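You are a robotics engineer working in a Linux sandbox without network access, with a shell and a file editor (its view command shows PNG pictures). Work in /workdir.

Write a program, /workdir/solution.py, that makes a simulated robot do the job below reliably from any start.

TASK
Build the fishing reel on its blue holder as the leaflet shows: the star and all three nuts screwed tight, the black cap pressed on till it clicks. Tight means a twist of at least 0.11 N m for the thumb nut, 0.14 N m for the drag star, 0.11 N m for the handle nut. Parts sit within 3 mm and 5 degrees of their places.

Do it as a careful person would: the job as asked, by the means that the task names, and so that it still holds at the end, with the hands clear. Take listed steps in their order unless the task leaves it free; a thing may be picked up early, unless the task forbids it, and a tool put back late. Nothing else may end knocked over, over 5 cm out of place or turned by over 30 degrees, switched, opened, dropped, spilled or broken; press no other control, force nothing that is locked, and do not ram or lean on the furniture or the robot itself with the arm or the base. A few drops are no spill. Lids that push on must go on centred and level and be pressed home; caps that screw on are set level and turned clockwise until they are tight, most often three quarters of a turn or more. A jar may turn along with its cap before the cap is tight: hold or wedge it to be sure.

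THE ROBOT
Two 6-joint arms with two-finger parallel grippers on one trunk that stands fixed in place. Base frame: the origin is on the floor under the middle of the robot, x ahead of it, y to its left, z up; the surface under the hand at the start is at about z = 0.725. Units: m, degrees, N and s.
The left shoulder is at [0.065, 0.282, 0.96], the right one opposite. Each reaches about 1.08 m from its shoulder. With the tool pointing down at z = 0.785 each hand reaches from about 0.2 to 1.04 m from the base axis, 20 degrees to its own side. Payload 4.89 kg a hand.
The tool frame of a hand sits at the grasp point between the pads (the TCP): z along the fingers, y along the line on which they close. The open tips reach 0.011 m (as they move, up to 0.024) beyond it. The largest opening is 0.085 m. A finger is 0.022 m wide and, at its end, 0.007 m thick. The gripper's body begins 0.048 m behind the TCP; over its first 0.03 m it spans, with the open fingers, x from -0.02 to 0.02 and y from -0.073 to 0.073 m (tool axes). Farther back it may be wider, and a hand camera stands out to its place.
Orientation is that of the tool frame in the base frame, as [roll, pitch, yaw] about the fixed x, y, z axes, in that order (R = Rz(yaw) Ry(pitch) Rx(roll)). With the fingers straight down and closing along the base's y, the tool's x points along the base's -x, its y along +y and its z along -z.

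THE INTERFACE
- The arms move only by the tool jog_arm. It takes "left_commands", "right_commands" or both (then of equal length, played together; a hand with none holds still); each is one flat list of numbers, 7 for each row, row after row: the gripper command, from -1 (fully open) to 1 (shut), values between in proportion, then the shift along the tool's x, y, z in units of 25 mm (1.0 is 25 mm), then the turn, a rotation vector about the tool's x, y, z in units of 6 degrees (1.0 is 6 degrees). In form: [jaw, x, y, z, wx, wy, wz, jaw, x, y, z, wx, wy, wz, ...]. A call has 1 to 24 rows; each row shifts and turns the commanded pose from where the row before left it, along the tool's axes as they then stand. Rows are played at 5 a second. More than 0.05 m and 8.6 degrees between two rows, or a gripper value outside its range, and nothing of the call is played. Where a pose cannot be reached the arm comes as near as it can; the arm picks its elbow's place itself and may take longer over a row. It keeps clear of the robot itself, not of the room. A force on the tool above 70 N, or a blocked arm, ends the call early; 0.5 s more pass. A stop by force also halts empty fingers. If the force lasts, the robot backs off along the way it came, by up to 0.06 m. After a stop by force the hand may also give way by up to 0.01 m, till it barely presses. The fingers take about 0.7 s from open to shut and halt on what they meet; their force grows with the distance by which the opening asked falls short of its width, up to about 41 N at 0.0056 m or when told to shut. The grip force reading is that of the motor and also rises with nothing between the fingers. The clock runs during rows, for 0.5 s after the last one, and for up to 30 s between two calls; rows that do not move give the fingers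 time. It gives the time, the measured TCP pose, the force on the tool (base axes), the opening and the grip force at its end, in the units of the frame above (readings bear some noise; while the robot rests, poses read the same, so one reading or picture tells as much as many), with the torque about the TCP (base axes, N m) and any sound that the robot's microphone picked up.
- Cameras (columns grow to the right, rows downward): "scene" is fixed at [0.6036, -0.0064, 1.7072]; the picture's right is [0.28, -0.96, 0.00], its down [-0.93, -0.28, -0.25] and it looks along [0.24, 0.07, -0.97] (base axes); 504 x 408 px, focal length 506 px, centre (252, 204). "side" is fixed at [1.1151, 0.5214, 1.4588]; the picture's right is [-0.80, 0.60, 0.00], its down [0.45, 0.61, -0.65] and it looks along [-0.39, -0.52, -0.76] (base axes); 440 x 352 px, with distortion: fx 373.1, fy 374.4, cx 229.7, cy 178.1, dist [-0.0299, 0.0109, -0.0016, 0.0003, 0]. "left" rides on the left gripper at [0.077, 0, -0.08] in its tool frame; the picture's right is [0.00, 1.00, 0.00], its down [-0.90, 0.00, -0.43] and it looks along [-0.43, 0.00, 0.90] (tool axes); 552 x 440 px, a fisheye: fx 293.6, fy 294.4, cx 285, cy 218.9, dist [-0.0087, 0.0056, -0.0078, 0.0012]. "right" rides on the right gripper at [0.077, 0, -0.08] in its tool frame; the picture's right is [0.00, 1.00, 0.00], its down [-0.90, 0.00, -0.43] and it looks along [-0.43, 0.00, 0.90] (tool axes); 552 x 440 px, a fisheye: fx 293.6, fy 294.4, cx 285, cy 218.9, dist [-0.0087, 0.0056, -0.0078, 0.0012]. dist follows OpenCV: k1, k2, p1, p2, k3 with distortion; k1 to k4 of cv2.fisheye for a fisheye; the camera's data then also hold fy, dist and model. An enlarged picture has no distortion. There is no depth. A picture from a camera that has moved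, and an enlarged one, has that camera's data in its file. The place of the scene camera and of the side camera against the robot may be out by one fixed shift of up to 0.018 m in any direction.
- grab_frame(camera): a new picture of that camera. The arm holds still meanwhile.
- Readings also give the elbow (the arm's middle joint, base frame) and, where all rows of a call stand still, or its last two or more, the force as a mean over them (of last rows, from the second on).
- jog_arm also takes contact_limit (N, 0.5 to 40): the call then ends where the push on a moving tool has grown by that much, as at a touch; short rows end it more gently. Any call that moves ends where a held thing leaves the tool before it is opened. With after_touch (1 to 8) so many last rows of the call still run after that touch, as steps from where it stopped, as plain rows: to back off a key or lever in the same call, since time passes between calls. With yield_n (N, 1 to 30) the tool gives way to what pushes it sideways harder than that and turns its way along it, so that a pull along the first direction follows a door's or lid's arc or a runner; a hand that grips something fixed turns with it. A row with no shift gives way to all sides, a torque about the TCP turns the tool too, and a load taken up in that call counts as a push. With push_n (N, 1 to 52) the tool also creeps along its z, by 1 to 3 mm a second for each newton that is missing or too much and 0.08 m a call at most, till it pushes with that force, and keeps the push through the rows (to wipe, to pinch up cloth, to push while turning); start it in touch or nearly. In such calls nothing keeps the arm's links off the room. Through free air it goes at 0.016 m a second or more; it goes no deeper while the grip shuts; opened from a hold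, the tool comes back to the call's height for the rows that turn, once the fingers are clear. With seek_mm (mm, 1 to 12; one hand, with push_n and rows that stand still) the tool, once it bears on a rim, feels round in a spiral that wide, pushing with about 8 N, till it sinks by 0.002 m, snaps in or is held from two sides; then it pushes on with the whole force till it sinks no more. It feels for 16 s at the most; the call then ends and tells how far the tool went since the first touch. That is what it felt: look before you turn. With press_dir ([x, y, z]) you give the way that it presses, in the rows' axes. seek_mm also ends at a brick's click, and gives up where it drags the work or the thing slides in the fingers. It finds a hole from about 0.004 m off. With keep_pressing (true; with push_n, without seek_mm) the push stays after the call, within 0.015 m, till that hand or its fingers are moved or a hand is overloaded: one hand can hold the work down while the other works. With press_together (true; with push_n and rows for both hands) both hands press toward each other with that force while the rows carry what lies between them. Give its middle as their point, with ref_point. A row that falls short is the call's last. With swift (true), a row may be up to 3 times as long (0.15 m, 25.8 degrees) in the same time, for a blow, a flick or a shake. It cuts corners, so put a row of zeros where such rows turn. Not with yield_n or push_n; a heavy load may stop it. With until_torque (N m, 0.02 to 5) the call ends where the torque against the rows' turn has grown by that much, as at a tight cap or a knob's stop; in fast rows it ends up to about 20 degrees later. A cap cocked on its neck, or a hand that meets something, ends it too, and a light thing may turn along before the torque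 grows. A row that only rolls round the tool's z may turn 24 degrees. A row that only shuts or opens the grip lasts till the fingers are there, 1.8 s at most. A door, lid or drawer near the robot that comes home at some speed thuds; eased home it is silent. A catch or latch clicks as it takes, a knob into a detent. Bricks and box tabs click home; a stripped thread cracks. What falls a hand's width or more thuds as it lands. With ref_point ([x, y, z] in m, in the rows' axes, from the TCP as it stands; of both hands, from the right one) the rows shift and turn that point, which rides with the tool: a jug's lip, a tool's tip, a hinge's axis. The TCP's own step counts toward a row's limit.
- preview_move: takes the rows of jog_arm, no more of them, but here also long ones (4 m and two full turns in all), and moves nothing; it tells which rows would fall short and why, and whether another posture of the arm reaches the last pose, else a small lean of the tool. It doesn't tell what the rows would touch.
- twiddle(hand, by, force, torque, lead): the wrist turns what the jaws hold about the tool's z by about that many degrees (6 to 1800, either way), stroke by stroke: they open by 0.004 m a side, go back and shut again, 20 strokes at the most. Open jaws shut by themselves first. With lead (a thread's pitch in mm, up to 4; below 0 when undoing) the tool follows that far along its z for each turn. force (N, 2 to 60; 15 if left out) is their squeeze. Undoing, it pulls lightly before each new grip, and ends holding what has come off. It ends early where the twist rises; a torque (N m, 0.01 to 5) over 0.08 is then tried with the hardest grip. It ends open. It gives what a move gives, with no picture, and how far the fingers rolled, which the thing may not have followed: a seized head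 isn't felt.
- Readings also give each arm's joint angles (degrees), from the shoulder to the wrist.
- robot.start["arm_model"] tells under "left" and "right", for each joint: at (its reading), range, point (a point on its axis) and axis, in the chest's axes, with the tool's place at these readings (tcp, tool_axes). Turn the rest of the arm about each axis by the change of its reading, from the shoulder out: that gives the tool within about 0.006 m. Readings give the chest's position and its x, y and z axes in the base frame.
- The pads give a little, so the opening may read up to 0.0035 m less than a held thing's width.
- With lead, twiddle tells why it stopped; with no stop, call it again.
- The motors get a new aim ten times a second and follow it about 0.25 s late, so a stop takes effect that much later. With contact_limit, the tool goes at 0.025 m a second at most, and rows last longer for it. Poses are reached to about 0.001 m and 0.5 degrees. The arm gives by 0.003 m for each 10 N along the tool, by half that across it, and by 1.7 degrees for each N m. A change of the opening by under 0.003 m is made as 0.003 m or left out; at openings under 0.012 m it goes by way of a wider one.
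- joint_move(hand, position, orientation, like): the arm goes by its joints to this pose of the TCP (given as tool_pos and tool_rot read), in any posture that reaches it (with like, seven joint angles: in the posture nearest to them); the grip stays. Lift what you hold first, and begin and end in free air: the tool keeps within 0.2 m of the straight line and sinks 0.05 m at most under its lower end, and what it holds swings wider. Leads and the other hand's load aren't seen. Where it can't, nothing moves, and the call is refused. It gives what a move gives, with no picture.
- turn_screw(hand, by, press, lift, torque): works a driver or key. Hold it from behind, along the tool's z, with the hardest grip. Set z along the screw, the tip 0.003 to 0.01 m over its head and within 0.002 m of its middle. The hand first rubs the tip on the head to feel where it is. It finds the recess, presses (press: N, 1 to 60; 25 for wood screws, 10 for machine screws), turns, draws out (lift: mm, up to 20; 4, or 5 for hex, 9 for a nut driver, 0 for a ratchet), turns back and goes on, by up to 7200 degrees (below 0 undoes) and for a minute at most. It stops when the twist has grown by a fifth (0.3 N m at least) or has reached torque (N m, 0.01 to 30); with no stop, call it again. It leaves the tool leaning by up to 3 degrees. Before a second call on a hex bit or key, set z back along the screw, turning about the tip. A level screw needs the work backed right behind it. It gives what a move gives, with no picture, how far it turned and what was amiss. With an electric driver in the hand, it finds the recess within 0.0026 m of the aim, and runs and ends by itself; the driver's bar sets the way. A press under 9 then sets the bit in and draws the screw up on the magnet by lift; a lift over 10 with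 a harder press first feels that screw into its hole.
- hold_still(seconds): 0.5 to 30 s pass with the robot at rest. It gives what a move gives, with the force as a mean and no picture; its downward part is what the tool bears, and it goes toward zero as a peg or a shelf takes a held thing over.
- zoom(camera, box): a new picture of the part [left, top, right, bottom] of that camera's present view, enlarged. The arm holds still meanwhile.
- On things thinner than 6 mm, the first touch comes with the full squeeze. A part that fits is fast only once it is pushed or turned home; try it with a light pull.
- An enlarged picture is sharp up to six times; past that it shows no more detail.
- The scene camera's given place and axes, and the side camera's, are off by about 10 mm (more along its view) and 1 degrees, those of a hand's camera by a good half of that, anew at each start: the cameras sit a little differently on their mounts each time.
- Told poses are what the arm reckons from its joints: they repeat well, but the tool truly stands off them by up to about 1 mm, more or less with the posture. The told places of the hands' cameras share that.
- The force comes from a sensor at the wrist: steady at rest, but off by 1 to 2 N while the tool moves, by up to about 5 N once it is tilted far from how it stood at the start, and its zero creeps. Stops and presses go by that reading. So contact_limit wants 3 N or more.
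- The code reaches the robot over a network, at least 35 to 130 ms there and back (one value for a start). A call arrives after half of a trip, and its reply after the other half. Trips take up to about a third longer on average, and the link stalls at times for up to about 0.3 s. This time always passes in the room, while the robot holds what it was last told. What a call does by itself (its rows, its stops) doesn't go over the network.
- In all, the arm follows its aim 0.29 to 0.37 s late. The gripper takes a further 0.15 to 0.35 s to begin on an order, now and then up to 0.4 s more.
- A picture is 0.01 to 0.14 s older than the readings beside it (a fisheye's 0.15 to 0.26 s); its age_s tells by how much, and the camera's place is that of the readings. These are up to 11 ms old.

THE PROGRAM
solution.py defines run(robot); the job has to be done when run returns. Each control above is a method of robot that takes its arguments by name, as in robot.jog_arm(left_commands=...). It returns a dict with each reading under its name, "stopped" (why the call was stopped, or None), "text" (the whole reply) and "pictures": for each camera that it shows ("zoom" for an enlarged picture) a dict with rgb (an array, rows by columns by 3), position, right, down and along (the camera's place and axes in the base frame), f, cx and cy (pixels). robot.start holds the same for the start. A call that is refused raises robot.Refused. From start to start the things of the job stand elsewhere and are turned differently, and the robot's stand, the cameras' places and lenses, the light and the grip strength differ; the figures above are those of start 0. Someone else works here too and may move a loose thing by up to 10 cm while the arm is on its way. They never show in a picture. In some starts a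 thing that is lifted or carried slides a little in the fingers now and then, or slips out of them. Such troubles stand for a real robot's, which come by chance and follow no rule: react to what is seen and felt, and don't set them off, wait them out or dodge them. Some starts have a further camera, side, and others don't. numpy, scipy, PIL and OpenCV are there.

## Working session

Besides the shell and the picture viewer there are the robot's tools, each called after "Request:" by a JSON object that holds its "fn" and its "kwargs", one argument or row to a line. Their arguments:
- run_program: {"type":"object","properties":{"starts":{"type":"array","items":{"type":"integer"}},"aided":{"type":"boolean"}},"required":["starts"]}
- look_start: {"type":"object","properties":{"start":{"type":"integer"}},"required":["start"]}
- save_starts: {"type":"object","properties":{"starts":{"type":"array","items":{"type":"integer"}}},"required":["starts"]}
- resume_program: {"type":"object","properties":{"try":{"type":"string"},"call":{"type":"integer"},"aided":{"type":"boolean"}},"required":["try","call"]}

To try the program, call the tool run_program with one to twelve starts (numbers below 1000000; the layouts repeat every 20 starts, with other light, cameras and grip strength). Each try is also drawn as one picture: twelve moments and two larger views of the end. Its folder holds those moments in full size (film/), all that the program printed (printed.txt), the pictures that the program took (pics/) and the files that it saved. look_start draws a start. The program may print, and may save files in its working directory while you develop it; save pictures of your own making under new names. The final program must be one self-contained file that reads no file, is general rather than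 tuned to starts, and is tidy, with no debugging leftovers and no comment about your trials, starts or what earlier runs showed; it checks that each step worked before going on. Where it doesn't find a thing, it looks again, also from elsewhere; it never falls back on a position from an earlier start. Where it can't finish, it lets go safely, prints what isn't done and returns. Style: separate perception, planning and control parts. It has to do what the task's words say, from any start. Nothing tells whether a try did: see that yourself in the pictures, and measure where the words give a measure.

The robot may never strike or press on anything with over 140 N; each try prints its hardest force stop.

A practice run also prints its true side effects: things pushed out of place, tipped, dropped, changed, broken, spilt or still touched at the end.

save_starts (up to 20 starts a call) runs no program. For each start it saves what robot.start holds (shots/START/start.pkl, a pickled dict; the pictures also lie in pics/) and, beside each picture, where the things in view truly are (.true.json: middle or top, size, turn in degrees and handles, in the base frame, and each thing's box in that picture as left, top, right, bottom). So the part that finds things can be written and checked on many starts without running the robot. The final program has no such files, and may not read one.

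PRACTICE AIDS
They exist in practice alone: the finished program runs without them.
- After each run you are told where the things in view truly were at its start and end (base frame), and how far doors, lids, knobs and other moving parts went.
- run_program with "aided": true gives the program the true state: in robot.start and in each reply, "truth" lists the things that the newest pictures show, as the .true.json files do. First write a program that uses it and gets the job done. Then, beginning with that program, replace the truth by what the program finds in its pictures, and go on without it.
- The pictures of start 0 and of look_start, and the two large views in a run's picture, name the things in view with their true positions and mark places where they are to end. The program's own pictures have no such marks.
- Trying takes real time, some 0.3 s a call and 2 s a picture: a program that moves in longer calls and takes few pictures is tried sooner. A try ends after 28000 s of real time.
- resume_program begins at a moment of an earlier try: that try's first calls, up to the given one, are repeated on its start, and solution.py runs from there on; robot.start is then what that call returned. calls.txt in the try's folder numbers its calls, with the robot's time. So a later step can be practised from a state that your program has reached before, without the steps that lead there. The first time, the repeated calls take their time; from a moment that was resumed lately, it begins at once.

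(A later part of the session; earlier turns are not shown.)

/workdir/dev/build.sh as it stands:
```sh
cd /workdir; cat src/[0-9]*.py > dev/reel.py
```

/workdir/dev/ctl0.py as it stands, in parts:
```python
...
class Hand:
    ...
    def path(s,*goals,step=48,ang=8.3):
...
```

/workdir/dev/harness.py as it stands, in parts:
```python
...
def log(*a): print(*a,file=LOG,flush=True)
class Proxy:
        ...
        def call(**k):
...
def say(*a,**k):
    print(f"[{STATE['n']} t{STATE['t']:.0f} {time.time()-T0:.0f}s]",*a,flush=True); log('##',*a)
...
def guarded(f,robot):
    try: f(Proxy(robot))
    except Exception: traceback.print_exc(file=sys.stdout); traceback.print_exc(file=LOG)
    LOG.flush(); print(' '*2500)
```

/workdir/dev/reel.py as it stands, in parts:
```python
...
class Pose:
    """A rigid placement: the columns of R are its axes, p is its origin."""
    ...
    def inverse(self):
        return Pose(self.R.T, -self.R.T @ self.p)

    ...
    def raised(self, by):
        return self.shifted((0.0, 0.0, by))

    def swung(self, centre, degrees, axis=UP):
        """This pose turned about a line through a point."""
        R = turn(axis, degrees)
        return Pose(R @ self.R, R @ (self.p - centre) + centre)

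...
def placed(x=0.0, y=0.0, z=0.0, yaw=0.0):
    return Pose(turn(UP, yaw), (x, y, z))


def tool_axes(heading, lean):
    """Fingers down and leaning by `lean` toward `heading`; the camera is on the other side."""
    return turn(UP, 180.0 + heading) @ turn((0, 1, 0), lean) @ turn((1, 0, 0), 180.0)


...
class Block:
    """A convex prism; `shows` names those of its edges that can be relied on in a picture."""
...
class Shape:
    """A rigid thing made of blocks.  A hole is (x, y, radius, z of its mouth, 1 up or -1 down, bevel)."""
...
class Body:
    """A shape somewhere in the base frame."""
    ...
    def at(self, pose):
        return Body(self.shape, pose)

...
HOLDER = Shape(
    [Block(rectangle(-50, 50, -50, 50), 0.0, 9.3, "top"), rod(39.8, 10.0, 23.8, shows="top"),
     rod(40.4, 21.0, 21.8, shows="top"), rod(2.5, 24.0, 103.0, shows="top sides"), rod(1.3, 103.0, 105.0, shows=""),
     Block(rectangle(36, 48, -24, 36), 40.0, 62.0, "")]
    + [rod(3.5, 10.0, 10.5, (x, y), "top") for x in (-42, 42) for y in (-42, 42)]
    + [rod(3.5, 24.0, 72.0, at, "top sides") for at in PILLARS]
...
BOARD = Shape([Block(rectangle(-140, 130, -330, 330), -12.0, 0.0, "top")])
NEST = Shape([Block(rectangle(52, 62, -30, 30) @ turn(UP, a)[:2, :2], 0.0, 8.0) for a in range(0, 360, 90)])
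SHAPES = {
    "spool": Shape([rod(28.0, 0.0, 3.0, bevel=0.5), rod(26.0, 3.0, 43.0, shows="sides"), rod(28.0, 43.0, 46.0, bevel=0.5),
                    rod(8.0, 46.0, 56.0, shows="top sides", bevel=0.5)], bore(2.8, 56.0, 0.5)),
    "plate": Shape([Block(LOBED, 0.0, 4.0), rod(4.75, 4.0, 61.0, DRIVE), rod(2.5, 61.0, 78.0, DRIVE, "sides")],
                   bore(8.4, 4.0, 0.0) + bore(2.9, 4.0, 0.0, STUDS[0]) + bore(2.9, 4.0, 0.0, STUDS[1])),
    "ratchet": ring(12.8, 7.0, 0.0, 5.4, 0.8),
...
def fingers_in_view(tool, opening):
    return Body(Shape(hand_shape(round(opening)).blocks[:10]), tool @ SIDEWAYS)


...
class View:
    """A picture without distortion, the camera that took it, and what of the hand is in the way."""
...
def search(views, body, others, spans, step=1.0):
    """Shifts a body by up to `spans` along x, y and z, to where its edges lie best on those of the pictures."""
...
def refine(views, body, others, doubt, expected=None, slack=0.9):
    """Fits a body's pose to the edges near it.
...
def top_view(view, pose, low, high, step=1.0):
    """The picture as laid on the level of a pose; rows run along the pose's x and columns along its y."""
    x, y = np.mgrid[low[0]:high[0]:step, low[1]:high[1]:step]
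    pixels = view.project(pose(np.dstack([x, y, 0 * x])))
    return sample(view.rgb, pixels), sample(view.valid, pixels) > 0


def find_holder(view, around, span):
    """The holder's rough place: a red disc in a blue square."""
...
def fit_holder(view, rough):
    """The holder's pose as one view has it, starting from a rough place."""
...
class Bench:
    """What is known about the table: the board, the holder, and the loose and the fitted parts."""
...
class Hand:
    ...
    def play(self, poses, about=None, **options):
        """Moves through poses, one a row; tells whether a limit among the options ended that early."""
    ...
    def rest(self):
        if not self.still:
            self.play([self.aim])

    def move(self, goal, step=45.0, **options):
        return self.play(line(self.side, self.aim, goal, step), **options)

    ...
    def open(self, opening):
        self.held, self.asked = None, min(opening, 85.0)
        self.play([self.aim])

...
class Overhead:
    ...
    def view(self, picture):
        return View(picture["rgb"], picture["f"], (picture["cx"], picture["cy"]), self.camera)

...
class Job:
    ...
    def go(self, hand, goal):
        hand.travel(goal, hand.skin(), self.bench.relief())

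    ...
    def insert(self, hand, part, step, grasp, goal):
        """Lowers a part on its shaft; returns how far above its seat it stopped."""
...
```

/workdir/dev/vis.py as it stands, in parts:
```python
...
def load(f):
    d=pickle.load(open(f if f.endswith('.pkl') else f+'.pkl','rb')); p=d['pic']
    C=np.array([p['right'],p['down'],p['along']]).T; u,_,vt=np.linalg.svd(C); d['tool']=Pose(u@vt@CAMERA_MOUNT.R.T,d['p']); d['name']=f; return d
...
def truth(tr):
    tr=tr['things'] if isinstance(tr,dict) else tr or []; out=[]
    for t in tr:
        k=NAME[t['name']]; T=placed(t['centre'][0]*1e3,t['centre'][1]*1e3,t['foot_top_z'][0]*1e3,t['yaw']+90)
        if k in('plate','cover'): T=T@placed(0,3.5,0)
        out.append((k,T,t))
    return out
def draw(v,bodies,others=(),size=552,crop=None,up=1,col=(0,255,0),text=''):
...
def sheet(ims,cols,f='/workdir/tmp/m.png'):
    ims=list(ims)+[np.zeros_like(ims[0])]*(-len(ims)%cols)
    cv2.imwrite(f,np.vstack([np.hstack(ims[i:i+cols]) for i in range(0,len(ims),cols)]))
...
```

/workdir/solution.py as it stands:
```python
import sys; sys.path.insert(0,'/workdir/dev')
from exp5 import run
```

```bash
cd /workdir/runs; head -90 015_start6/log.txt | cut -c1-150 | sed -e 's/ T\[.*\] w/ w/'
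```

```text
   1 t294 +1s r hol0 p[789.4 -0.0 924.9] r[179.9 0.3 -98.2] F[0.0 0.0 -0.1] w26.7 g0 {'seconds': 0.5}
## == thumb nut left tilt 0 cost 0.06 drop 0.0
   2 t299 +3s r jog17 p[431.2 -430.8 999.9] r[-179.9 0.3 -179.7] F[-0.1 0.0 -0.2] w26.7 g0 
   3 t300 +1s l jog1 p[559.9 399.8 1001.8] r[179.8 -0.1 179.8] F[-0.1 -0.1 0.0] w25.2 g0 
   4 t304 +3s l jog14 p[756.3 5.9 900.2] r[180.0 0.1 100.0] F[-0.3 0.3 -0.6] w25.2 g0 
   5 t305 +1s l jog1 p[756.3 6.4 899.9] r[180.0 0.0 100.0] F[-0.7 0.5 -0.1] w25.2 g0 
   6 zoom left
   7 t308 +2s l jog10 p[756.6 5.7 900.6] r[-179.9 0.1 160.1] F[-0.7 0.4 0.4] w25.2 g0 
   8 zoom left
     track holder views[6, 8] s=0.84 at [790.75  -0.96 735.35] yaw -0.2 tilt 0.0 moved [ 0.75 -0.96 -1.65] 0.2 cpu 0.2
   9 t311 +2s l jog10 p[723.3 113.4 785.1] r[-179.9 0.0 102.0] F[-0.3 0.5 0.5] w25.2 g0 
  10 t312 +0s l jog1 p[723.3 113.3 784.9] r[180.0 0.0 102.0] F[0.3 0.7 0.1] w25.2 g0 
  11 zoom left
  12 t315 +2s l jog10 p[723.3 113.4 784.8] r[-179.9 0.1 162.0] F[0.3 0.3 0.2] w25.2 g0 
  13 zoom left
     track thumb nut views[11, 13] s=0.78 at [723.82 112.89 736.58] yaw -78.1 tilt 0.1 moved [ 0.82 -0.11 -0.42] 0.1 cpu 0.2
  14 t316 +1s l jog1 p[723.3 113.4 784.8] r[-179.9 0.1 162.0] F[0.4 0.1 0.0] w25.2 g0 
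  15 t318 +1s l jog3 p[723.1 112.0 785.7] r[179.6 -0.1 161.9] F[-0.4 0.3 0.2] w25.2 g0 
  16 t319 +1s l jog2 p[724.3 113.2 783.6] r[-179.7 -0.3 161.9] F[0.1 -0.4 0.2] w25.2 g0 
  17 t320 +1s l jog2 p[724.4 113.2 780.6] r[-179.9 0.1 161.9] F[0.3 0.1 0.5] w25.2 g0 
  18 t321 +1s l jog2 p[723.3 112.1 777.5] r[179.6 -0.1 161.9] F[-0.3 0.4 -0.4] w25.2 g0 
  19 t322 +1s l jog2 p[723.6 113.1 778.6] r[-179.9 0.1 161.9] F[0.0 -0.3 0.1] w25.2 g0 
  20 t323 +1s l jog2 p[723.7 113.2 777.6] r[-179.9 0.1 161.9] F[-0.1 -0.7 -0.1] w25.2 g0 
  21 t324 +1s l jog2 p[723.6 112.5 777.5] r[179.8 -0.6 161.9] F[-0.1 0.3 -0.2] w25.2 g0 
  22 t325 +1s l jog3 p[723.6 112.5 763.7] r[179.8 -0.5 161.9] F[-0.3 0.3 -0.6] w25.2 g0 {'contact_limit': 6.0}
  23 t326 +5s l jog1 p[723.6 112.4 763.7] r[179.8 -0.5 161.9] F[-0.4 0.5 0.0] w15.7 g34 
  24 zoom left
     track thumb nut views[24] s=0.78 at [723.53 112.66 736.55] yaw -78.0 tilt 0.1 moved [-0.3  -0.23 -0.03] 0.0 cpu 0.1
## grasp err [ 0.24 -0.01  0.09] 0.4519603204571528
  25 t328 +5s l jog2 p[723.9 112.4 781.9] r[179.8 -0.5 161.9] F[-0.5 0.0 -0.4] w15.7 g34 
  26 t330 +3s l jog10 p[757.2 5.1 889.6] r[179.8 0.0 160.1] F[-0.5 1.3 0.5] w15.7 g34 
  27 zoom left
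     track thumb nut views[27] s=0.81 at [757.4    5.26 862.4 ] yaw -79.8 tilt 0.4 moved [ 0.04 -0.01 -0.04] 0.0 cpu 0.1
  28 t332 +1s l jog2 p[757.2 5.3 889.5] r[180.0 -0.5 160.1] F[-0.1 -0.1 0.1] w15.1 g34 
  29 t333 +1s l jog2 p[758.5 4.4 887.5] r[180.0 -0.5 160.1] F[-0.3 0.6 -0.1] w15.1 g34 
  30 t334 +1s l jog2 p[757.1 5.3 884.2] r[179.3 -0.2 160.1] F[-0.6 0.3 -0.1] w15.1 g34 
  31 t335 +1s l jog2 p[757.5 4.4 885.2] r[-180.0 -0.5 160.1] F[-0.2 0.8 0.0] w15.1 g34 
  32 t336 +1s l jog2 p[757.3 5.4 884.2] r[-180.0 -0.5 160.1] F[-0.5 0.3 0.3] w15.1 g34 
  33 t337 +1s l jog2 p[757.2 4.3 884.3] r[179.8 0.0 160.1] F[0.1 0.0 0.5] w15.1 g34 
  34 t338 +7s l jog4 p[757.1 4.6 877.5] r[179.8 0.0 160.1] F[0.7 0.1 0.4] w15.1 g34 {'contact_limit': 6.0} stopped in row 4 (left ha
  35 t340 +14s l jog3 p[757.3 4.6 877.7] r[179.8 0.1 160.1] F[0.1 0.6 0.5] w14.8 g34 {'contact_limit': 9.0} stopped in row 3 (left 
## in (np.float64(9.158210461818271), 0.0)
  36 t341 +5s l jog1 p[757.2 4.5 877.1] r[179.4 -0.1 160.1] F[-0.2 0.4 0.3] w24.9 g0 
  37 t342 +1s l jog1 p[757.2 4.9 897.8] r[179.4 -0.2 160.1] F[-0.6 0.4 -0.6] w25.2 g0 
  38 t343 +1s l jog1 p[757.0 4.9 898.3] r[179.4 -0.1 160.1] F[-0.2 0.0 -0.5] w25.2 g0 
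  39 zoom left
     track thumb nut views[39] s=0.82 at [757.37   5.3  846.9 ] yaw -80.2 tilt 0.4 moved [-0.17  0.56 -3.6 ] 0.4 cpu 0.1
## seen 0.82 [0.01 0.22 5.56] tilt 0.4 yaw -80.2
## left 0 140 320.0
  40 t344 +1s l jog1 p[757.1 4.5 898.4] r[179.4 -0.1 160.1] F[-0.4 -0.2 -0.5] w25.2 g0 
  41 t349 +4s l jog22 p[757.1 4.5 894.5] r[179.7 0.0 -40.1] F[0.0 -0.3 0.1] w25.2 g0 
  42 t350 +1s l jog2 p[757.2 5.5 877.0] r[179.7 0.0 -40.2] F[-1.3 0.1 0.3] w24.9 g0 
  43 t351 +1s l jog2 p[757.0 4.2 874.2] r[-179.6 0.0 -39.7] F[-0.4 0.1 0.1] w24.9 g0 
  44 t352 +1s l jog2 p[758.1 5.8 872.0] r[-179.9 0.4 -40.2] F[0.0 0.0 0.2] w25.2 g0 
  45 t353 +1s l jog2 p[757.0 5.4 871.9] r[-180.0 -0.5 -40.2] F[0.1 0.0 0.0] w25.2 g0 
  46 t354 +1s l jog2 p[757.0 4.4 871.8] r[180.0 0.3 -39.7] F[0.2 0.3 0.0] w25.2 g0 
  47 t356 +1s l jog2 p[758.0 5.5 871.7] r[179.6 -0.1 -40.2] F[-0.4 -0.5 -0.2] w25.2 g0 
  48 zoom left
     track thumb nut views[48] s=0.84 at [756.79   5.05 846.93] yaw -80.2 tilt 0.5 moved [-0.58 -0.25  0.03] 0.0 cpu 0.1
## seen 0.84 [-0.57 -0.03  5.58] tilt 0.5 yaw -80.2
  49 t357 +9s l jog1 p[757.8 5.3 872.0] r[179.9 -0.4 -40.2] F[-0.4 0.0 0.6] w15.9 g33 
## shut F [0.  0.5 0.8] w 15.9
  50 t358 +9s l jog1 p[757.8 5.3 872.0] r[180.0 -0.5 -40.2] F[-0.9 0.4 3.7] w15.9 g34 
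  51 t362 +42s l jog17 p[758.5 5.6 871.3] r[-179.9 0.0 -0.1] F[1.9 -0.8 2.6] w15.9 g34 {'until_torque': 0.08}
## stroke 0 turned 320 total 320 dz -0.7 F [ 2.3 -0.3  2.8] T [ 0.05 -0.1   0.02] 
  52 t364 +6s l jog1 p[757.8 5.6 870.3] r[179.6 -0.1 -0.1] F[-0.6 0.0 0.3] w24.9 g0 
  53 t367 +5s l jog14 p[757.7 5.4 870.4] r[-180.0 -0.2 -39.9] F[0.1 0.2 -0.2] w24.9 g0 
  54 t368 +1s l jog1 p[757.8 5.3 871.7] r[-179.9 -0.2 -40.1] F[-0.7 0.1 0.0] w24.9 g0 
  55 t369 +1s l jog1 p[757.8 5.3 871.5] r[-180.0 -0.2 -40.1] F[-0.4 -0.1 -0.1] w24.9 g0 
  56 zoom left
     track thumb nut views[56] s=0.84 at [757.58   5.58 846.17] yaw -40.1 tilt 0.5 moved [ 0.64  0.89 -0.76] 0.3 cpu 0.1
## seen 0.84 [0.22 0.49 4.82] tilt 0.5 yaw -40.1
  57 t370 +9s l jog1 p[757.8 5.4 871.4] r[179.8 0.2 -40.1] F[-0.3 1.0 0.1] w15.9 g34 
## shut F [0.1 1.1 0.2] w 15.9
  58 t376 +48s l jog17 p[757.4 5.2 870.9] r[-179.9 0.1 0.0] F[0.0 0.0 0.4] w15.7 g34 {'until_torque': 0.08}
## stroke 1 turned 320 total 640 dz -0.5 F [0.4 0.1 0.5] T [0. 0. 0.] 
  59 t378 +7s l jog1 p[757.5 5.5 871.6] r[-179.9 0.1 0.0] F[-0.4 -0.1 0.2] w24.9 g0 
  60 t382 +3s l jog14 p[757.6 5.2 871.5] r[179.9 -0.1 -40.0] F[-0.2 0.2 0.2] w24.9 g0 
  61 t382 +1s l jog1 p[757.6 5.2 872.4] r[179.9 -0.1 -40.1] F[-0.1 0.0 -0.2] w24.9 g0 
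  62 t383 +1s l jog1 p[757.6 5.2 872.3] r[179.9 -0.1 -40.1] F[0.0 0.1 0.0] w24.9 g0 
  63 zoom left
     track thumb nut views[63] s=0.85 at [757.23   5.61 845.17] yaw -0.4 tilt 0.5 moved [ 0.02  0.01 -1.  ] 0.4 cpu 0.1
## seen 0.85 [-0.13  0.53  3.83] tilt 0.5 yaw -0.4
  64 t385 +9s l jog1 p[757.6 5.2 872.3] r[-179.8 0.2 -40.0] F[-0.2 0.2 0.5] w15.7 g34 
## shut F [-0.2  0.1  0.5] w 15.7
  65 t389 +46s l jog17 p[757.5 5.3 871.7] r[179.9 -0.2 -0.2] F[3.1 -0.5 0.4] w15.7 g34 {'until_torque': 0.08}
## stroke 2 turned 320 total 960 dz -0.6 F [ 3.1 -0.6  0.4] T [-0.04 -0.07  0.03] 
  66 t390 +7s l jog1 p[756.6 5.1 872.6] r[179.9 0.2 0.0] F[0.5 0.1 0.4] w24.4 g0 
  67 t394 +3s l jog14 p[757.1 4.9 872.1] r[179.8 0.3 -39.6] F[-0.4 0.0 1.0] w24.4 g0 
  68 t395 +1s l jog1 p[757.4 5.3 871.8] r[-179.8 0.0 -40.2] F[-0.2 -0.2 0.2] w24.4 g0 
```

```bash
cd /workdir; cat > dev/exp6.py <<'E'
from harness import *
def main(robot):
    J=Job(robot); H=find_holder(J.overhead.view(J.overhead.lens),np.array([800,0]),400); B=J.bench=Bench(Body(BOARD,H))
    h=J.call('right'); A=Pose(tool_axes(20,0),(740,-60,930)); J.go(h,A); h.rest(); rng=np.random.default_rng(1)
    def err(T): return np.r_[h.pose.p-T.p,Rotation.from_matrix(h.pose.R@T.R.T).as_rotvec(degrees=True)]
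    for name in ('one','slow','roll','rollslow','limit','rolllimit','long'):
        E=[];F=[]
        for i in range(14):
            T=Pose(Rotation.from_rotvec(rng.uniform(-.7,.7,3),degrees=True).as_matrix()@A.R,A.p+rng.uniform(-1.5,1.5,3))
            r=6 if 'roll' in name else 0; n=4 if 'slow' in name else 1; up=24 if name=='long' else 8
            P=[T.raised(up*t).swung(T.p,r*t) for t in np.r_[1,1,np.arange(n-1,-1,-1)/n]]
            h.play(P,**({'contact_limit':6.0} if 'limit' in name else {})); E.append(err(T)); h.play([T]); F.append(err(T))
        E=np.array(E);F=np.array(F); say(name,'mean',E.mean(0),'sd',E.std(0),'| rested mean',F.mean(0),'sd',F.std(0)); log(F.T)
def run(robot): guarded(main,robot)
E
printf "import sys\nsys.path.insert(0,'/workdir/dev')\nfrom exp6 import run\n" > solution.py; sh dev/build.sh
```

```text
(no output)
```

Request:
{"fn": "run_program", "kwargs": {
  "starts": [20,126]
}}

```text
start 20: the program ran to its end; ended at 247 s after 199 calls; force stops 0; side effects: none; picture: runs/017_start20/film.png
truly, at the start (base frame, m): braid spool middle [0.894, 0.156, 0.765], turned -5.0 degrees; drive plate middle [0.9, 0.291, 0.786], turned -90.0 degrees; pinion middle [0.765, 0.06, 0.744], turned 80.0 degrees; ratchet wheel middle [0.81, 0.23, 0.745], turned -90.0 degrees; main gear middle [0.81, 0.305, 0.747], turned -90.0 degrees; carbon washer middle [0.73, 0.32, 0.746], turned -90.0 degrees; steel washer middle [0.73, 0.196, 0.746], turned -90.0 degrees; carbon washer middle [0.73, 0.258, 0.746], turned -90.0 degrees; steel washer middle [0.73, 0.134, 0.746], turned -90.0 degrees; spacer sleeve middle [0.77, 0.186, 0.747], turned -81.0 degrees; side cover middle [0.926, -0.067, 0.757], turned 107.0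 degrees; crank handle middle [0.884, -0.246, 0.751], turned 152.0 degrees; thumb nut middle [0.79, -0.023, 0.743], turned 28.0 degrees; thumb nut middle [0.839, 0.14, 0.743], turned 156.0 degrees; spool cap middle [0.78, -0.212, 0.744], turned 10.0 degrees; drag star middle [0.81, -0.155, 0.746], turned -90.0 degrees
truly, at the end (base frame, m): braid spool middle [0.894, 0.156, 0.765], turned -5.0 degrees; drive plate middle [0.9, 0.291, 0.786], turned -90.0 degrees; pinion middle [0.765, 0.06, 0.744], turned 80.0 degrees; ratchet wheel middle [0.81, 0.23, 0.745], turned -90.0 degrees; main gear middle [0.81, 0.305, 0.747], turned -90.0 degrees; carbon washer middle [0.73, 0.32, 0.746], turned -90.0 degrees; steel washer middle [0.73, 0.196, 0.746], turned -90.0 degrees; carbon washer middle [0.73, 0.258, 0.746], turned -90.0 degrees; steel washer middle [0.73, 0.134, 0.746], turned -90.0 degrees; spacer sleeve middle [0.77, 0.186, 0.747], turned -81.0 degrees; side cover middle [0.926, -0.067, 0.757], turned 107.0 degrees; crank handle middle [0.884, -0.246, 0.751], turned 152.0 degrees; thumb nut middle [0.79, -0.023, 0.743], turned 28.0 degrees; thumb nut middle [0.839, 0.14, 0.743], turned 156.0 degrees; spool cap middle [0.78, -0.212, 0.744], turned 10.0 degrees; drag star middle [0.81, -0.155, 0.746], turned -90.0 degrees

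start 126: the program ran to its end; ended at 250 s after 199 calls; force stops 0; side effects: none; picture: runs/017_start126/film.png
truly, at the start (base frame, m): braid spool middle [0.855, 0.125, 0.765], turned -90.0 degrees; drive plate middle [0.85, 0.241, 0.786], turned -90.0 degrees; pinion middle [0.759, 0.087, 0.744], turned -176.0 degrees; ratchet wheel middle [0.76, 0.18, 0.745], turned -90.0 degrees; main gear middle [0.76, 0.255, 0.747], turned -90.0 degrees; carbon washer middle [0.68, 0.27, 0.746], turned -90.0 degrees; steel washer middle [0.68, 0.146, 0.746], turned -90.0 degrees; carbon washer middle [0.68, 0.208, 0.746], turned -90.0 degrees; steel washer middle [0.68, 0.084, 0.746], turned -90.0 degrees; spacer sleeve middle [0.695, -0.015, 0.747], turned 31.0 degrees; side cover middle [0.838, -0.152, 0.757], turned 88.0 degrees; crank handle middle [0.871, -0.288, 0.751], turned 61.0 degrees; thumb nut middle [0.723, 0.113, 0.743], turned -168.0 degrees; thumb nut middle [0.698, -0.115, 0.743], turned -65.0 degrees; spool cap middle [0.769, -0.301, 0.744], turned -88.0 degrees; drag star middle [0.76, -0.205, 0.746], turned -90.0 degrees
truly, at the end (base frame, m): braid spool middle [0.855, 0.125, 0.765], turned -90.0 degrees; drive plate middle [0.85, 0.241, 0.786], turned -90.0 degrees; pinion middle [0.759, 0.087, 0.744], turned -176.0 degrees; ratchet wheel middle [0.76, 0.18, 0.745], turned -90.0 degrees; main gear middle [0.76, 0.255, 0.747], turned -90.0 degrees; carbon washer middle [0.68, 0.27, 0.746], turned -90.0 degrees; steel washer middle [0.68, 0.146, 0.746], turned -90.0 degrees; carbon washer middle [0.68, 0.208, 0.746], turned -90.0 degrees; steel washer middle [0.68, 0.084, 0.746], turned -90.0 degrees; spacer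 sleeve middle [0.695, -0.015, 0.747], turned 31.0 degrees; side cover middle [0.838, -0.152, 0.757], turned 88.0 degrees; crank handle middle [0.871, -0.288, 0.751], turned 61.0 degrees; thumb nut middle [0.723, 0.113, 0.743], turned -168.0 degrees; thumb nut middle [0.698, -0.115, 0.743], turned -65.0 degrees; spool cap middle [0.769, -0.301, 0.744], turned -88.0 degrees; drag star middle [0.76, -0.205, 0.746], turned -90.0 degrees
```

```bash
cd /workdir; grep -hv '^\s*$' runs/017_start*/printed.txt | cut -c1-220; grep -A7 '^## roll mean' runs/017_start20/log.txt | cut -c1-140
```

```text
[31 t38 29s] one mean [-0.12  0.16 -0.17 -0.01  0.02  0.06] sd [0.23 0.25 0.22 0.1  0.21 0.17] | rested mean [-0.14  0.16 -0.07 -0.01 -0.    0.06] sd [0.21 0.23 0.22 0.11 0.19 0.17]
[59 t77 58s] slow mean [ 0.14  0.32 -0.26 -0.07 -0.02  0.03] sd [0.22 0.31 0.17 0.14 0.08 0.12] | rested mean [ 0.1   0.32 -0.22 -0.07 -0.03  0.03] sd [0.15 0.3  0.21 0.14 0.09 0.12]
[87 t109 81s] roll mean [ 0.15  0.56 -0.3  -0.02  0.03 -0.01] sd [0.16 0.26 0.29 0.09 0.08 0.11] | rested mean [ 0.18  0.54 -0.32 -0.02  0.02 -0.  ] sd [0.16 0.26 0.24 0.09 0.08 0.13]
[115 t149 112s] rollslow mean [ 0.33  0.74 -0.49 -0.04  0.02  0.07] sd [0.23 0.22 0.22 0.06 0.13 0.1 ] | rested mean [ 0.33  0.75 -0.43 -0.04  0.02  0.08] sd [0.23 0.23 0.27 0.07 0.14 0.11]
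[143 t184 143s] limit mean [ 0.39  0.6  -0.43  0.01  0.01 -0.05] sd [0.24 0.22 0.16 0.12 0.13 0.11] | rested mean [ 0.35  0.61 -0.4   0.01  0.01 -0.05] sd [0.24 0.23 0.16 0.11 0.11 0.11]
[171 t219 176s] rolllimit mean [ 0.35  0.87 -0.17 -0.05 -0.05  0.07] sd [0.26 0.23 0.23 0.1  0.1  0.1 ] | rested mean [ 0.35  0.88 -0.12 -0.04 -0.06  0.09] sd [0.24 0.21 0.24 0.1  0.11 0.09]
[199 t250 204s] long mean [ 0.25  0.84 -0.09 -0.05 -0.02  0.04] sd [0.32 0.22 0.31 0.13 0.11 0.12] | rested mean [ 0.22  0.79 -0.19 -0.06 -0.03  0.04] sd [0.28 0.2  0.22 0.14 0.1  0.14]
[31 t37 26s] one mean [ 0.28  0.06 -0.17  0.01  0.04  0.01] sd [0.26 0.17 0.21 0.12 0.14 0.14] | rested mean [ 0.28  0.08 -0.07  0.02  0.02  0.01] sd [0.26 0.18 0.2  0.12 0.14 0.14]
[59 t76 55s] slow mean [ 0.29  0.34 -0.12  0.05  0.05  0.08] sd [0.24 0.27 0.19 0.12 0.09 0.15] | rested mean [ 0.29  0.34 -0.01  0.05  0.05  0.08] sd [0.25 0.26 0.22 0.12 0.09 0.15]
[87 t107 77s] roll mean [ 0.46  0.41 -0.3  -0.03 -0.04  0.01] sd [0.21 0.29 0.31 0.08 0.09 0.12] | rested mean [ 0.48  0.4  -0.26 -0.03 -0.05  0.03] sd [0.21 0.27 0.26 0.08 0.09 0.11]
[115 t147 105s] rollslow mean [ 0.67  0.62 -0.57 -0.   -0.01  0.08] sd [0.29 0.21 0.2  0.09 0.11 0.06] | rested mean [ 0.65  0.6  -0.46  0.   -0.02  0.1 ] sd [0.29 0.2  0.15 0.09 0.11 0.06]
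[143 t181 136s] limit mean [ 0.6   0.57 -0.35 -0.02 -0.03  0.04] sd [0.25 0.23 0.2  0.15 0.12 0.15] | rested mean [ 0.61  0.56 -0.25 -0.02 -0.03  0.04] sd [0.2  0.19 0.2  0.15 0.12 0.15]
[171 t216 170s] rolllimit mean [ 0.57  0.91 -0.27 -0.03 -0.07  0.07] sd [0.25 0.23 0.26 0.11 0.11 0.12] | rested mean [ 0.58  0.89 -0.22 -0.04 -0.08  0.11] sd [0.26 0.25 0.23 0.1  0.12 0.16]
[199 t246 196s] long mean [ 0.45  0.81 -0.01 -0.05 -0.04  0.11] sd [0.19 0.3  0.35 0.15 0.07 0.13] | rested mean [ 0.47  0.7  -0.09 -0.05 -0.07  0.1 ] sd [0.18 0.24 0.33 0.15 0.09 0.14]
## roll mean [ 0.46  0.41 -0.3  -0.03 -0.04  0.01] sd [0.21 0.29 0.31 0.08 0.09 0.12] | rested mean [ 0.48  0.4  -0.26 -0.03 -0.05  0.03] sd
[[ 0.92  0.52  0.18  0.48  0.26  0.14  0.44  0.38  0.59  0.55  0.59  0.76  0.3   0.55]
 [-0.02  0.19 -0.05  0.68  0.88  0.63  0.35  0.41  0.52  0.17  0.65  0.38  0.22  0.58]
 [-0.24 -0.56 -0.41 -0.09 -0.03 -0.32 -0.65  0.17  0.04 -0.5  -0.67 -0.07 -0.29 -0.  ]
 [ 0.02 -0.15  0.1  -0.02 -0.07 -0.13 -0.14 -0.02  0.01 -0.12  0.08  0.05 -0.03 -0.  ]
 [-0.19 -0.01  0.03 -0.06  0.07 -0.17  0.13 -0.13 -0.12 -0.12 -0.06  0.05 -0.01 -0.08]
 [-0.06 -0.02  0.21 -0.09  0.16  0.01 -0.04  0.05  0.15 -0.1   0.03 -0.14  0.17  0.16]]
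  88 t109 +1s r jog6 p[739.9 -61.2 928.2] r[-179.9 -0.4 -160.3] F[-0.5 0.7 0.8] T[-0.08 -0.09 0.01] w85.2 g0 
```

```bash
cd /workdir
cat >> dev/vis.py <<'E'
def loadv(f):
    d=pickle.load(open(f,'rb')); rgb=cv2.imdecode(d['png'],1); cam=Pose(*d['camera'])
    hand=[fingers_in_view(Pose(*d['tool']),d['width'])] if d['tool'] is not None else []
    v=View(rgb,d['f'],d['centre'],cam,hand,valid=np.uint8(rgb.any(2)) if d['side']=='scene' else None); v.n=int(os.path.basename(f)[:4]); v.side=d['side']
    if hand: v.tool=Pose(*d['tool'])
    return v
def scan016(s):
    run=f'/workdir/runs/016_start{s}'; v=loadv(sorted(glob.glob(run+'/v/*.pk'))[0]); tr=[(k,Pose(R,p),t) for k,R,p,t in pickle.load(open(run+'/truth.pk','rb'))]
    H=pickle.load(open(run+'/mount_left.pk','rb'))[3]; return v,tr,placed(*(np.round((H[:2]-(790,0))/50)*50+(790,0)),737)
S016=(20,21,23,25,27,28,31,34,36,126)
E
cat > tmp/a.py <<'E'
import sys; sys.path.insert(0,'/workdir/dev')
from vis import *
ims=[]
for s in (23,36):
    v,tr,H=scan016(s); im,ok=top_view(v,H,(-220,-420),(200,420),0.6); ims.append(im[::-1,::-1,::-1])
sheet(ims,1)
E
python3 tmp/a.py
```

```text
(no output)
```

View /workdir/tmp/m.png

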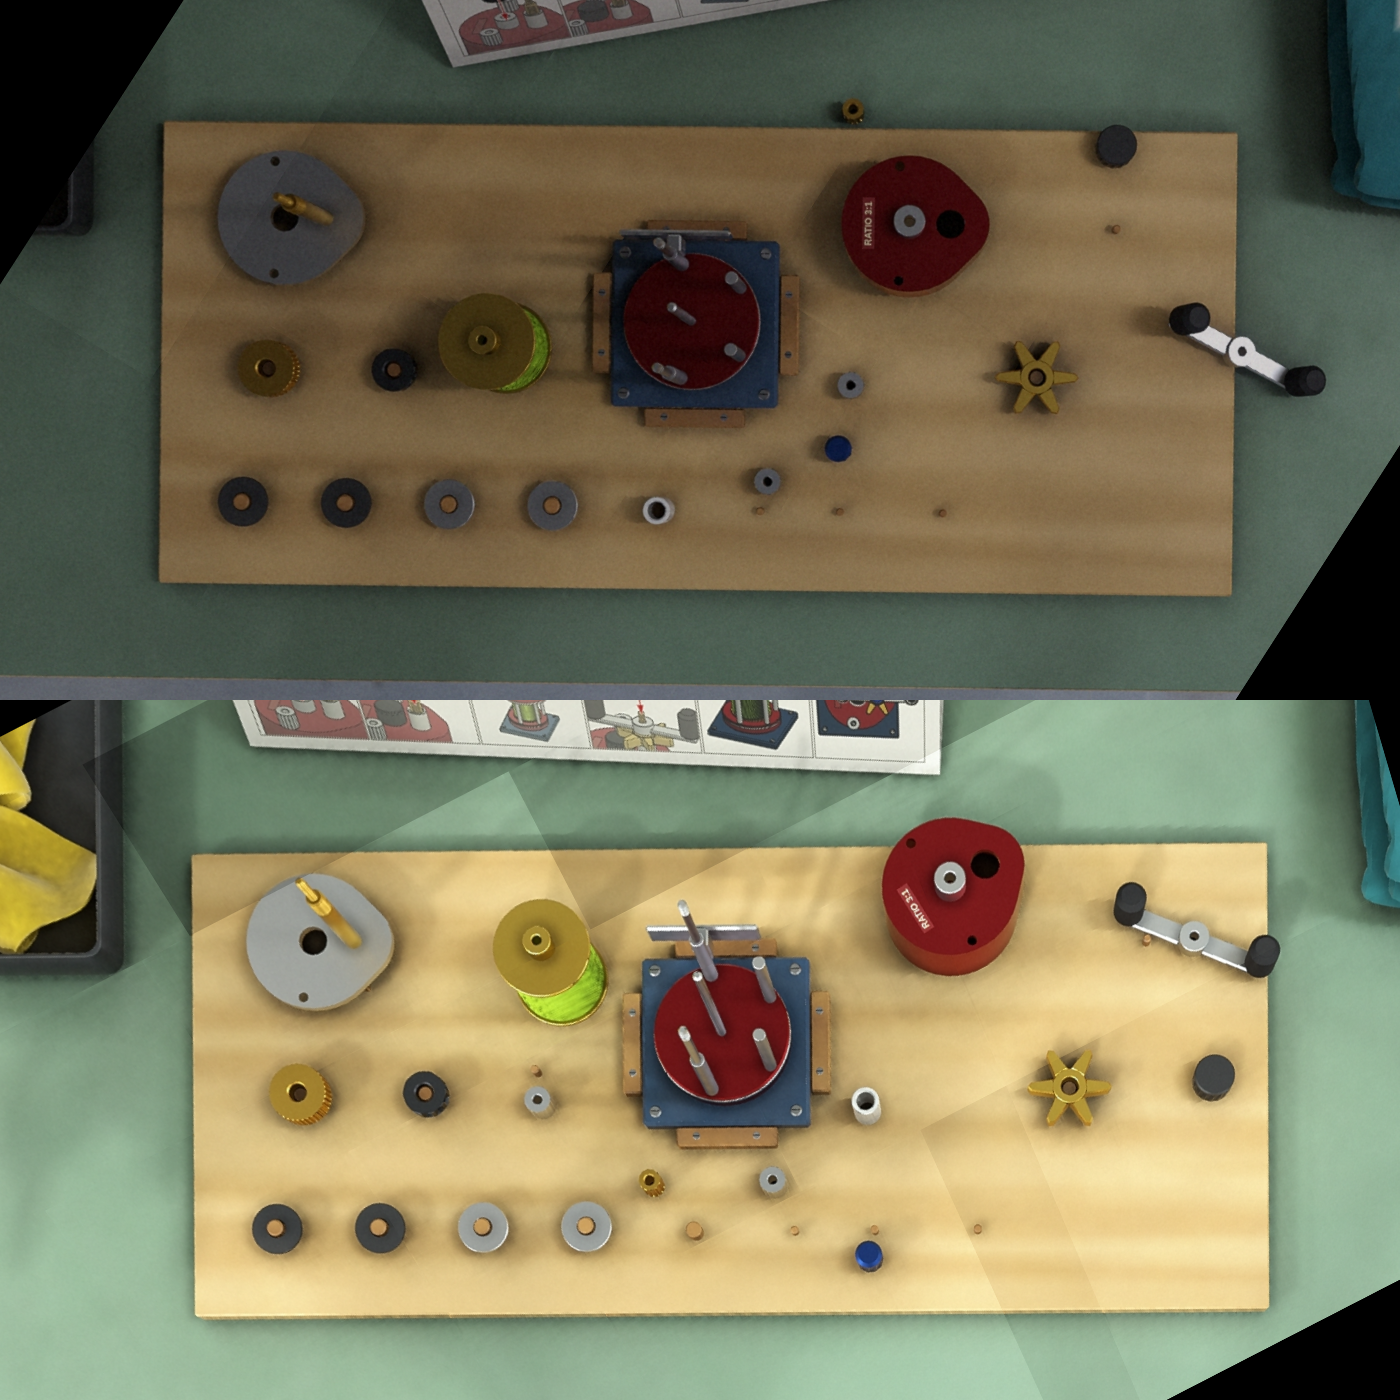

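```bash
cd /workdir; cat > tmp/a.py <<'E'
import sys; sys.path.insert(0,'/workdir/dev')
from vis import *
STAND=Shape(BOARD.blocks+[Block(b.outline,b.low,b.high,'top') for b in NEST.blocks]+HOLDER.blocks)
def cal(v,H):
    b=Body(STAND,fit_holder(v,find_holder(v,H.p,150.0))[1]); b=b.at(placed(*b.pose.p))
    for slack in (6,3,1.5,0.9): s,b=refine([v],b,[],(20,20,20,1.5,1.5,2),slack=slack)
    v.camera=H@b.pose.inverse()@v.camera; return s,b
ims=[]
for s in S016:
    v,tr,H=scan016(s); t=time.process_time(); sc,b=cal(v,H); print(s,round(sc,2),b.pose.p-H.p,round(b.pose.yaw,2),round(b.pose.tilt,2),'cpu',round(time.process_time()-t,1))
    E=[]
    for k,T,_ in tr:
        if k in('gear','carbon washer','steel washer','ratchet','star'):
            T.p[2]={'gear':742,'ratchet':742,'star':741}.get(k,745); T.p[:2]=np.round(T.p[:2]); s2,bb=refine([v],Body(SHAPES[k],T),[],(5,5,.01,.01,.01,1),slack=1.5); E.append(bb.pose.p[:2]-T.p[:2])
    print('    ',np.array(E).T.ravel().round(1))
    # board edges
    out=[]
    for ax,pos,rng in ((0,-140,(-300,300)),(0,130,(-300,300)),(1,-330,(-120,120)),(1,330,(-120,120))):
        lo=[0,0];hi=[0,0]; lo[ax]=pos-6;hi[ax]=pos+6;lo[1-ax],hi[1-ax]=rng
        im=top_view(v,H,lo,hi,0.25)[0].astype(float); g=np.median(im[...,0]-im[...,1],axis=1-ax); g=np.abs(np.gradient(g)); out.append(pos-6+0.25*np.convolve(g,np.ones(3),'same').argmax())
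    print('     edges',out)
    if s in(23,36): ims.append(draw(v,[Body(STAND,H)],size=700,crop=(H.p,200)))
sheet(ims,2)
E
python3 tmp/a.py
```

```text
20 0.45 [  1.94 -14.81 -23.48] -0.08 5.08 cpu 1.1
     [ 1.6  1.4 -1.4 -1.  -1.4 -1.1  1.2  1.5  2.3  0.2  0.3  0.2  0.1 -1.9]
     edges [np.float64(-145.0), np.float64(130.25), np.float64(-329.0), np.float64(328.25)]
21 0.43 [23.81 -4.04  6.95] -0.56 8.2 cpu 0.9
     [-2.3 -2.5 -3.3 -1.9 -2.7 -1.4  2.4  1.7  2.5  4.   2.1  3.1  1.1 -2.5]
     edges [np.float64(-144.75), np.float64(131.5), np.float64(-328.0), np.float64(326.75)]
23 0.32 [  4.19   4.43 -29.64] -1.47 7.55 cpu 1.0
     [-0.  -0.8 -3.6 -2.2 -3.1 -1.8  1.8  5.8 -3.8  3.2  0.7  1.1 -0.8 -3.7]
     edges [np.float64(-146.0), np.float64(130.5), np.float64(-329.0), np.float64(335.0)]
25 0.35 [ -1.7   10.88 -23.34] 0.8 9.55 cpu 0.9
     [ 1.3  1.2  1.   0.2  0.7 -0.2 -0.7  2.1  2.8  0.7  1.6  1.2  1.8 -3.4]
     edges [np.float64(-142.25), np.float64(130.5), np.float64(-334.0), np.float64(328.25)]
27 0.46 [  9.42 -10.31 -36.82] -0.63 4.08 cpu 0.8
     [ 2.7  2.6  0.3  0.2  0.1  0.1  1.9  3.   4.1  4.6  3.6  4.2  3.  -3.5]
     edges [np.float64(-143.0), np.float64(130.25), np.float64(-333.0), np.float64(330.0)]
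28 0.41 [ -0.63 -28.5  -44.37] -0.39 4.69 cpu 0.8
     [ 3.2  3.3  1.2  0.5  0.8  0.1  1.1  3.3  4.2  4.   3.3  3.7  2.7 -5.6]
     edges [np.float64(-135.5), np.float64(130.25), np.float64(-335.75), np.float64(329.5)]
31 0.43 [-29.84  -3.75 -50.  ] -0.18 6.08 cpu 0.9
     [ 1.9  1.3 -1.5 -0.5 -1.3 -0.5  2.5  3.8  5.6  1.7  0.6  0.7 -0.3 -3.3]
     edges [np.float64(-141.75), np.float64(130.25), np.float64(-329.75), np.float64(333.0)]
34 0.49 [ -1.58  26.31 -28.7 ] 0.18 4.76 cpu 0.8
     [ 1.6  1.5 -1.7 -1.1 -1.7 -1.3  1.3  1.5  2.2  0.2  0.3  0.1  0.1 -1.5]
     edges [np.float64(-145.0), np.float64(130.25), np.float64(-328.0), np.float64(328.25)]
36 0.43 [ -2.75 -14.31 -24.48] -0.23 3.96 cpu 1.0
     [ 1.1  0.6 -3.1 -1.7 -2.9 -1.5  2.1  4.4  5.9  3.1  1.4  1.7  0.3 -3.6]
     edges [np.float64(-142.5), np.float64(130.25), np.float64(-330.0), np.float64(334.5)]
126 0.35 [  6.95  -5.68 -17.56] -0.47 1.64 cpu 0.9
     [-3.3 -4.7  3.6 -3.9 -5.1 -2.6  4.5  1.9  2.2 -2.9  0.4  0.8 -0.1 -3.1]
     edges [np.float64(-146.0), np.float64(124.75), np.float64(-330.0), np.float64(328.25)]
```

View /workdir/tmp/m.png

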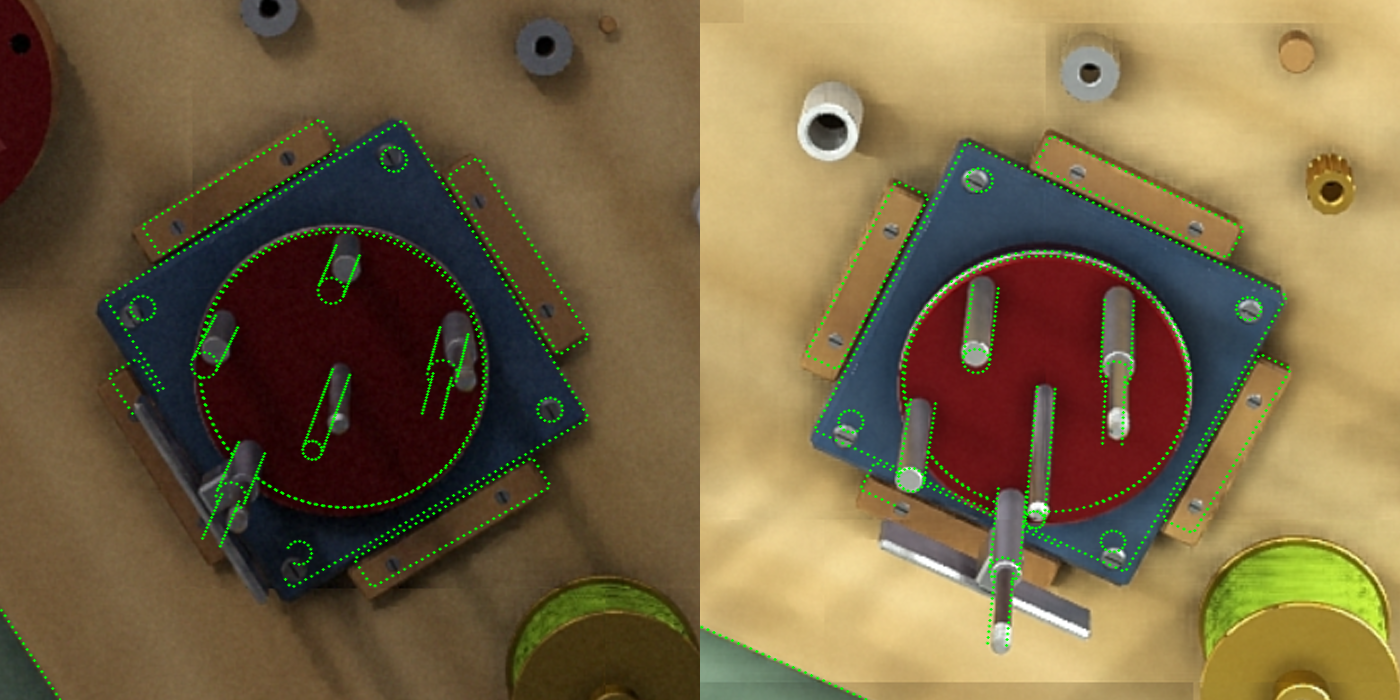

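```bash
cd /workdir; cat > tmp/a.py <<'E'
import sys; sys.path.insert(0,'/workdir/dev')
from vis import *
def sh(k,x,y,z): return [Block(b.outline+(x,y),b.low+z,b.high+z,b.shows,b.bevel) for b in SHAPES[k].blocks]
FIX=Shape(HOLDER.blocks+sh('plate',60,245,10)+sh('gear',-30,255,5)+sh('ratchet',-30,180,5)+sum((sh('steel washer',-110,y,8) for y in(270,208,146,84)),[])+sh('star',-30,-205,4))
def cal(v,H):
    b=Body(FIX,find_holder(v,H.p,150.0)); best=(0,0)
    for yaw in (-1.5,-1,-.5,0,.5,1,1.5):
        s,c=search([v],b.at(b.pose@placed(yaw=yaw)),[],(12,12,36),2.0)
        if s>best[0]: best=s,c
    b=best[1]
    for slack in (2,0.9,0.9): s,b=refine([v],b,[],(20,20,20,1.,1.,2),slack=slack)
    v.camera=H@b.pose.inverse()@v.camera; return s,b
ims=[];cams={}
for s in S016:
    v,tr,H=scan016(s); t=time.process_time(); sc,b=cal(v,H); cams[s]=(v.camera.R,v.camera.p)
    out=[]
    for ax,pos,rng in ((0,-145,(-300,300)),(0,130,(-300,300)),(1,-330,(-120,120)),(1,330,(-120,120))):
        lo=[0,0];hi=[0,0]; lo[ax]=pos-15;hi[ax]=pos+15;lo[1-ax],hi[1-ax]=rng
        im=top_view(v,H,lo,hi,0.25)[0].astype(float); g=np.median(im[...,0]-im[...,1],axis=1-ax); g=np.abs(np.gradient(g)); out.append(pos-15+0.25*np.convolve(g,np.ones(3),'same').argmax())
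    print(s,round(sc,2),b.pose.p-H.p,round(b.pose.yaw,2),round(b.pose.tilt,2),'cam',(v.camera.p-H.p).round(0),'edges',np.array(out))
    if s in(23,36): ims.append(np.ascontiguousarray(top_view(v,H.raised(8),(-70,-70),(70,70),0.2)[0][::-1,::-1,::-1]))
for im in ims:
    for b in NEST.blocks: cv2.polylines(im,[np.int32((70-b.outline[:,::-1])*5)],True,(0,255,0))
sheet(ims,2); pickle.dump(cams,open('tmp/cams016.pk','wb'))
E
python3 tmp/a.py
```

```text
20 0.78 [  1.34 -14.9  -12.39] -0.09 0.44 cam [-344.  -10.  961.] edges [-159.75  119.75 -325.    324.75]
21 0.79 [19.69 -4.1  14.44] 0.07 1.31 cam [-262.  -16. 1006.] edges [-159.75  119.75 -325.    324.5 ]
23 0.66 [ 5.36  2.52 -7.23] -0.71 0.4 cam [ -90. -132.  997.] edges [-159.75  119.75 -325.    324.5 ]
25 0.79 [ 0.7  11.72 -6.57] 0.32 0.36 cam [ -49.   84. 1001.] edges [-159.75  120.   -324.75  324.75]
27 0.75 [  8.83  -6.13 -20.5 ] -0.82 0.25 cam [-272.  266.  950.] edges [-159.75  119.75 -324.5   325.  ]
28 0.75 [ -1.33 -26.61 -22.21] -0.88 1.01 cam [-217.  100. 1009.] edges [-159.75  119.75 -324.75  324.75]
31 0.74 [-30.02  -6.65 -31.18] 0.15 1.31 cam [-243. -200. 1007.] edges [-159.75  119.75 -324.75  324.5 ]
34 0.76 [ -2.56  26.   -18.65] 0.13 1.0 cam [-426.  -19.  985.] edges [-159.75  119.5  -325.    324.75]
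36 0.79 [ -6.69 -16.53  -4.94] 0.27 0.68 cam [-349. -150.  950.] edges [-159.75  119.75 -325.    324.75]
126 0.7 [ 4.42 -2.97 -7.28] 0.44 0.14 cam [-336.  240.  999.] edges [-159.75  119.75 -324.75  325.  ]
```

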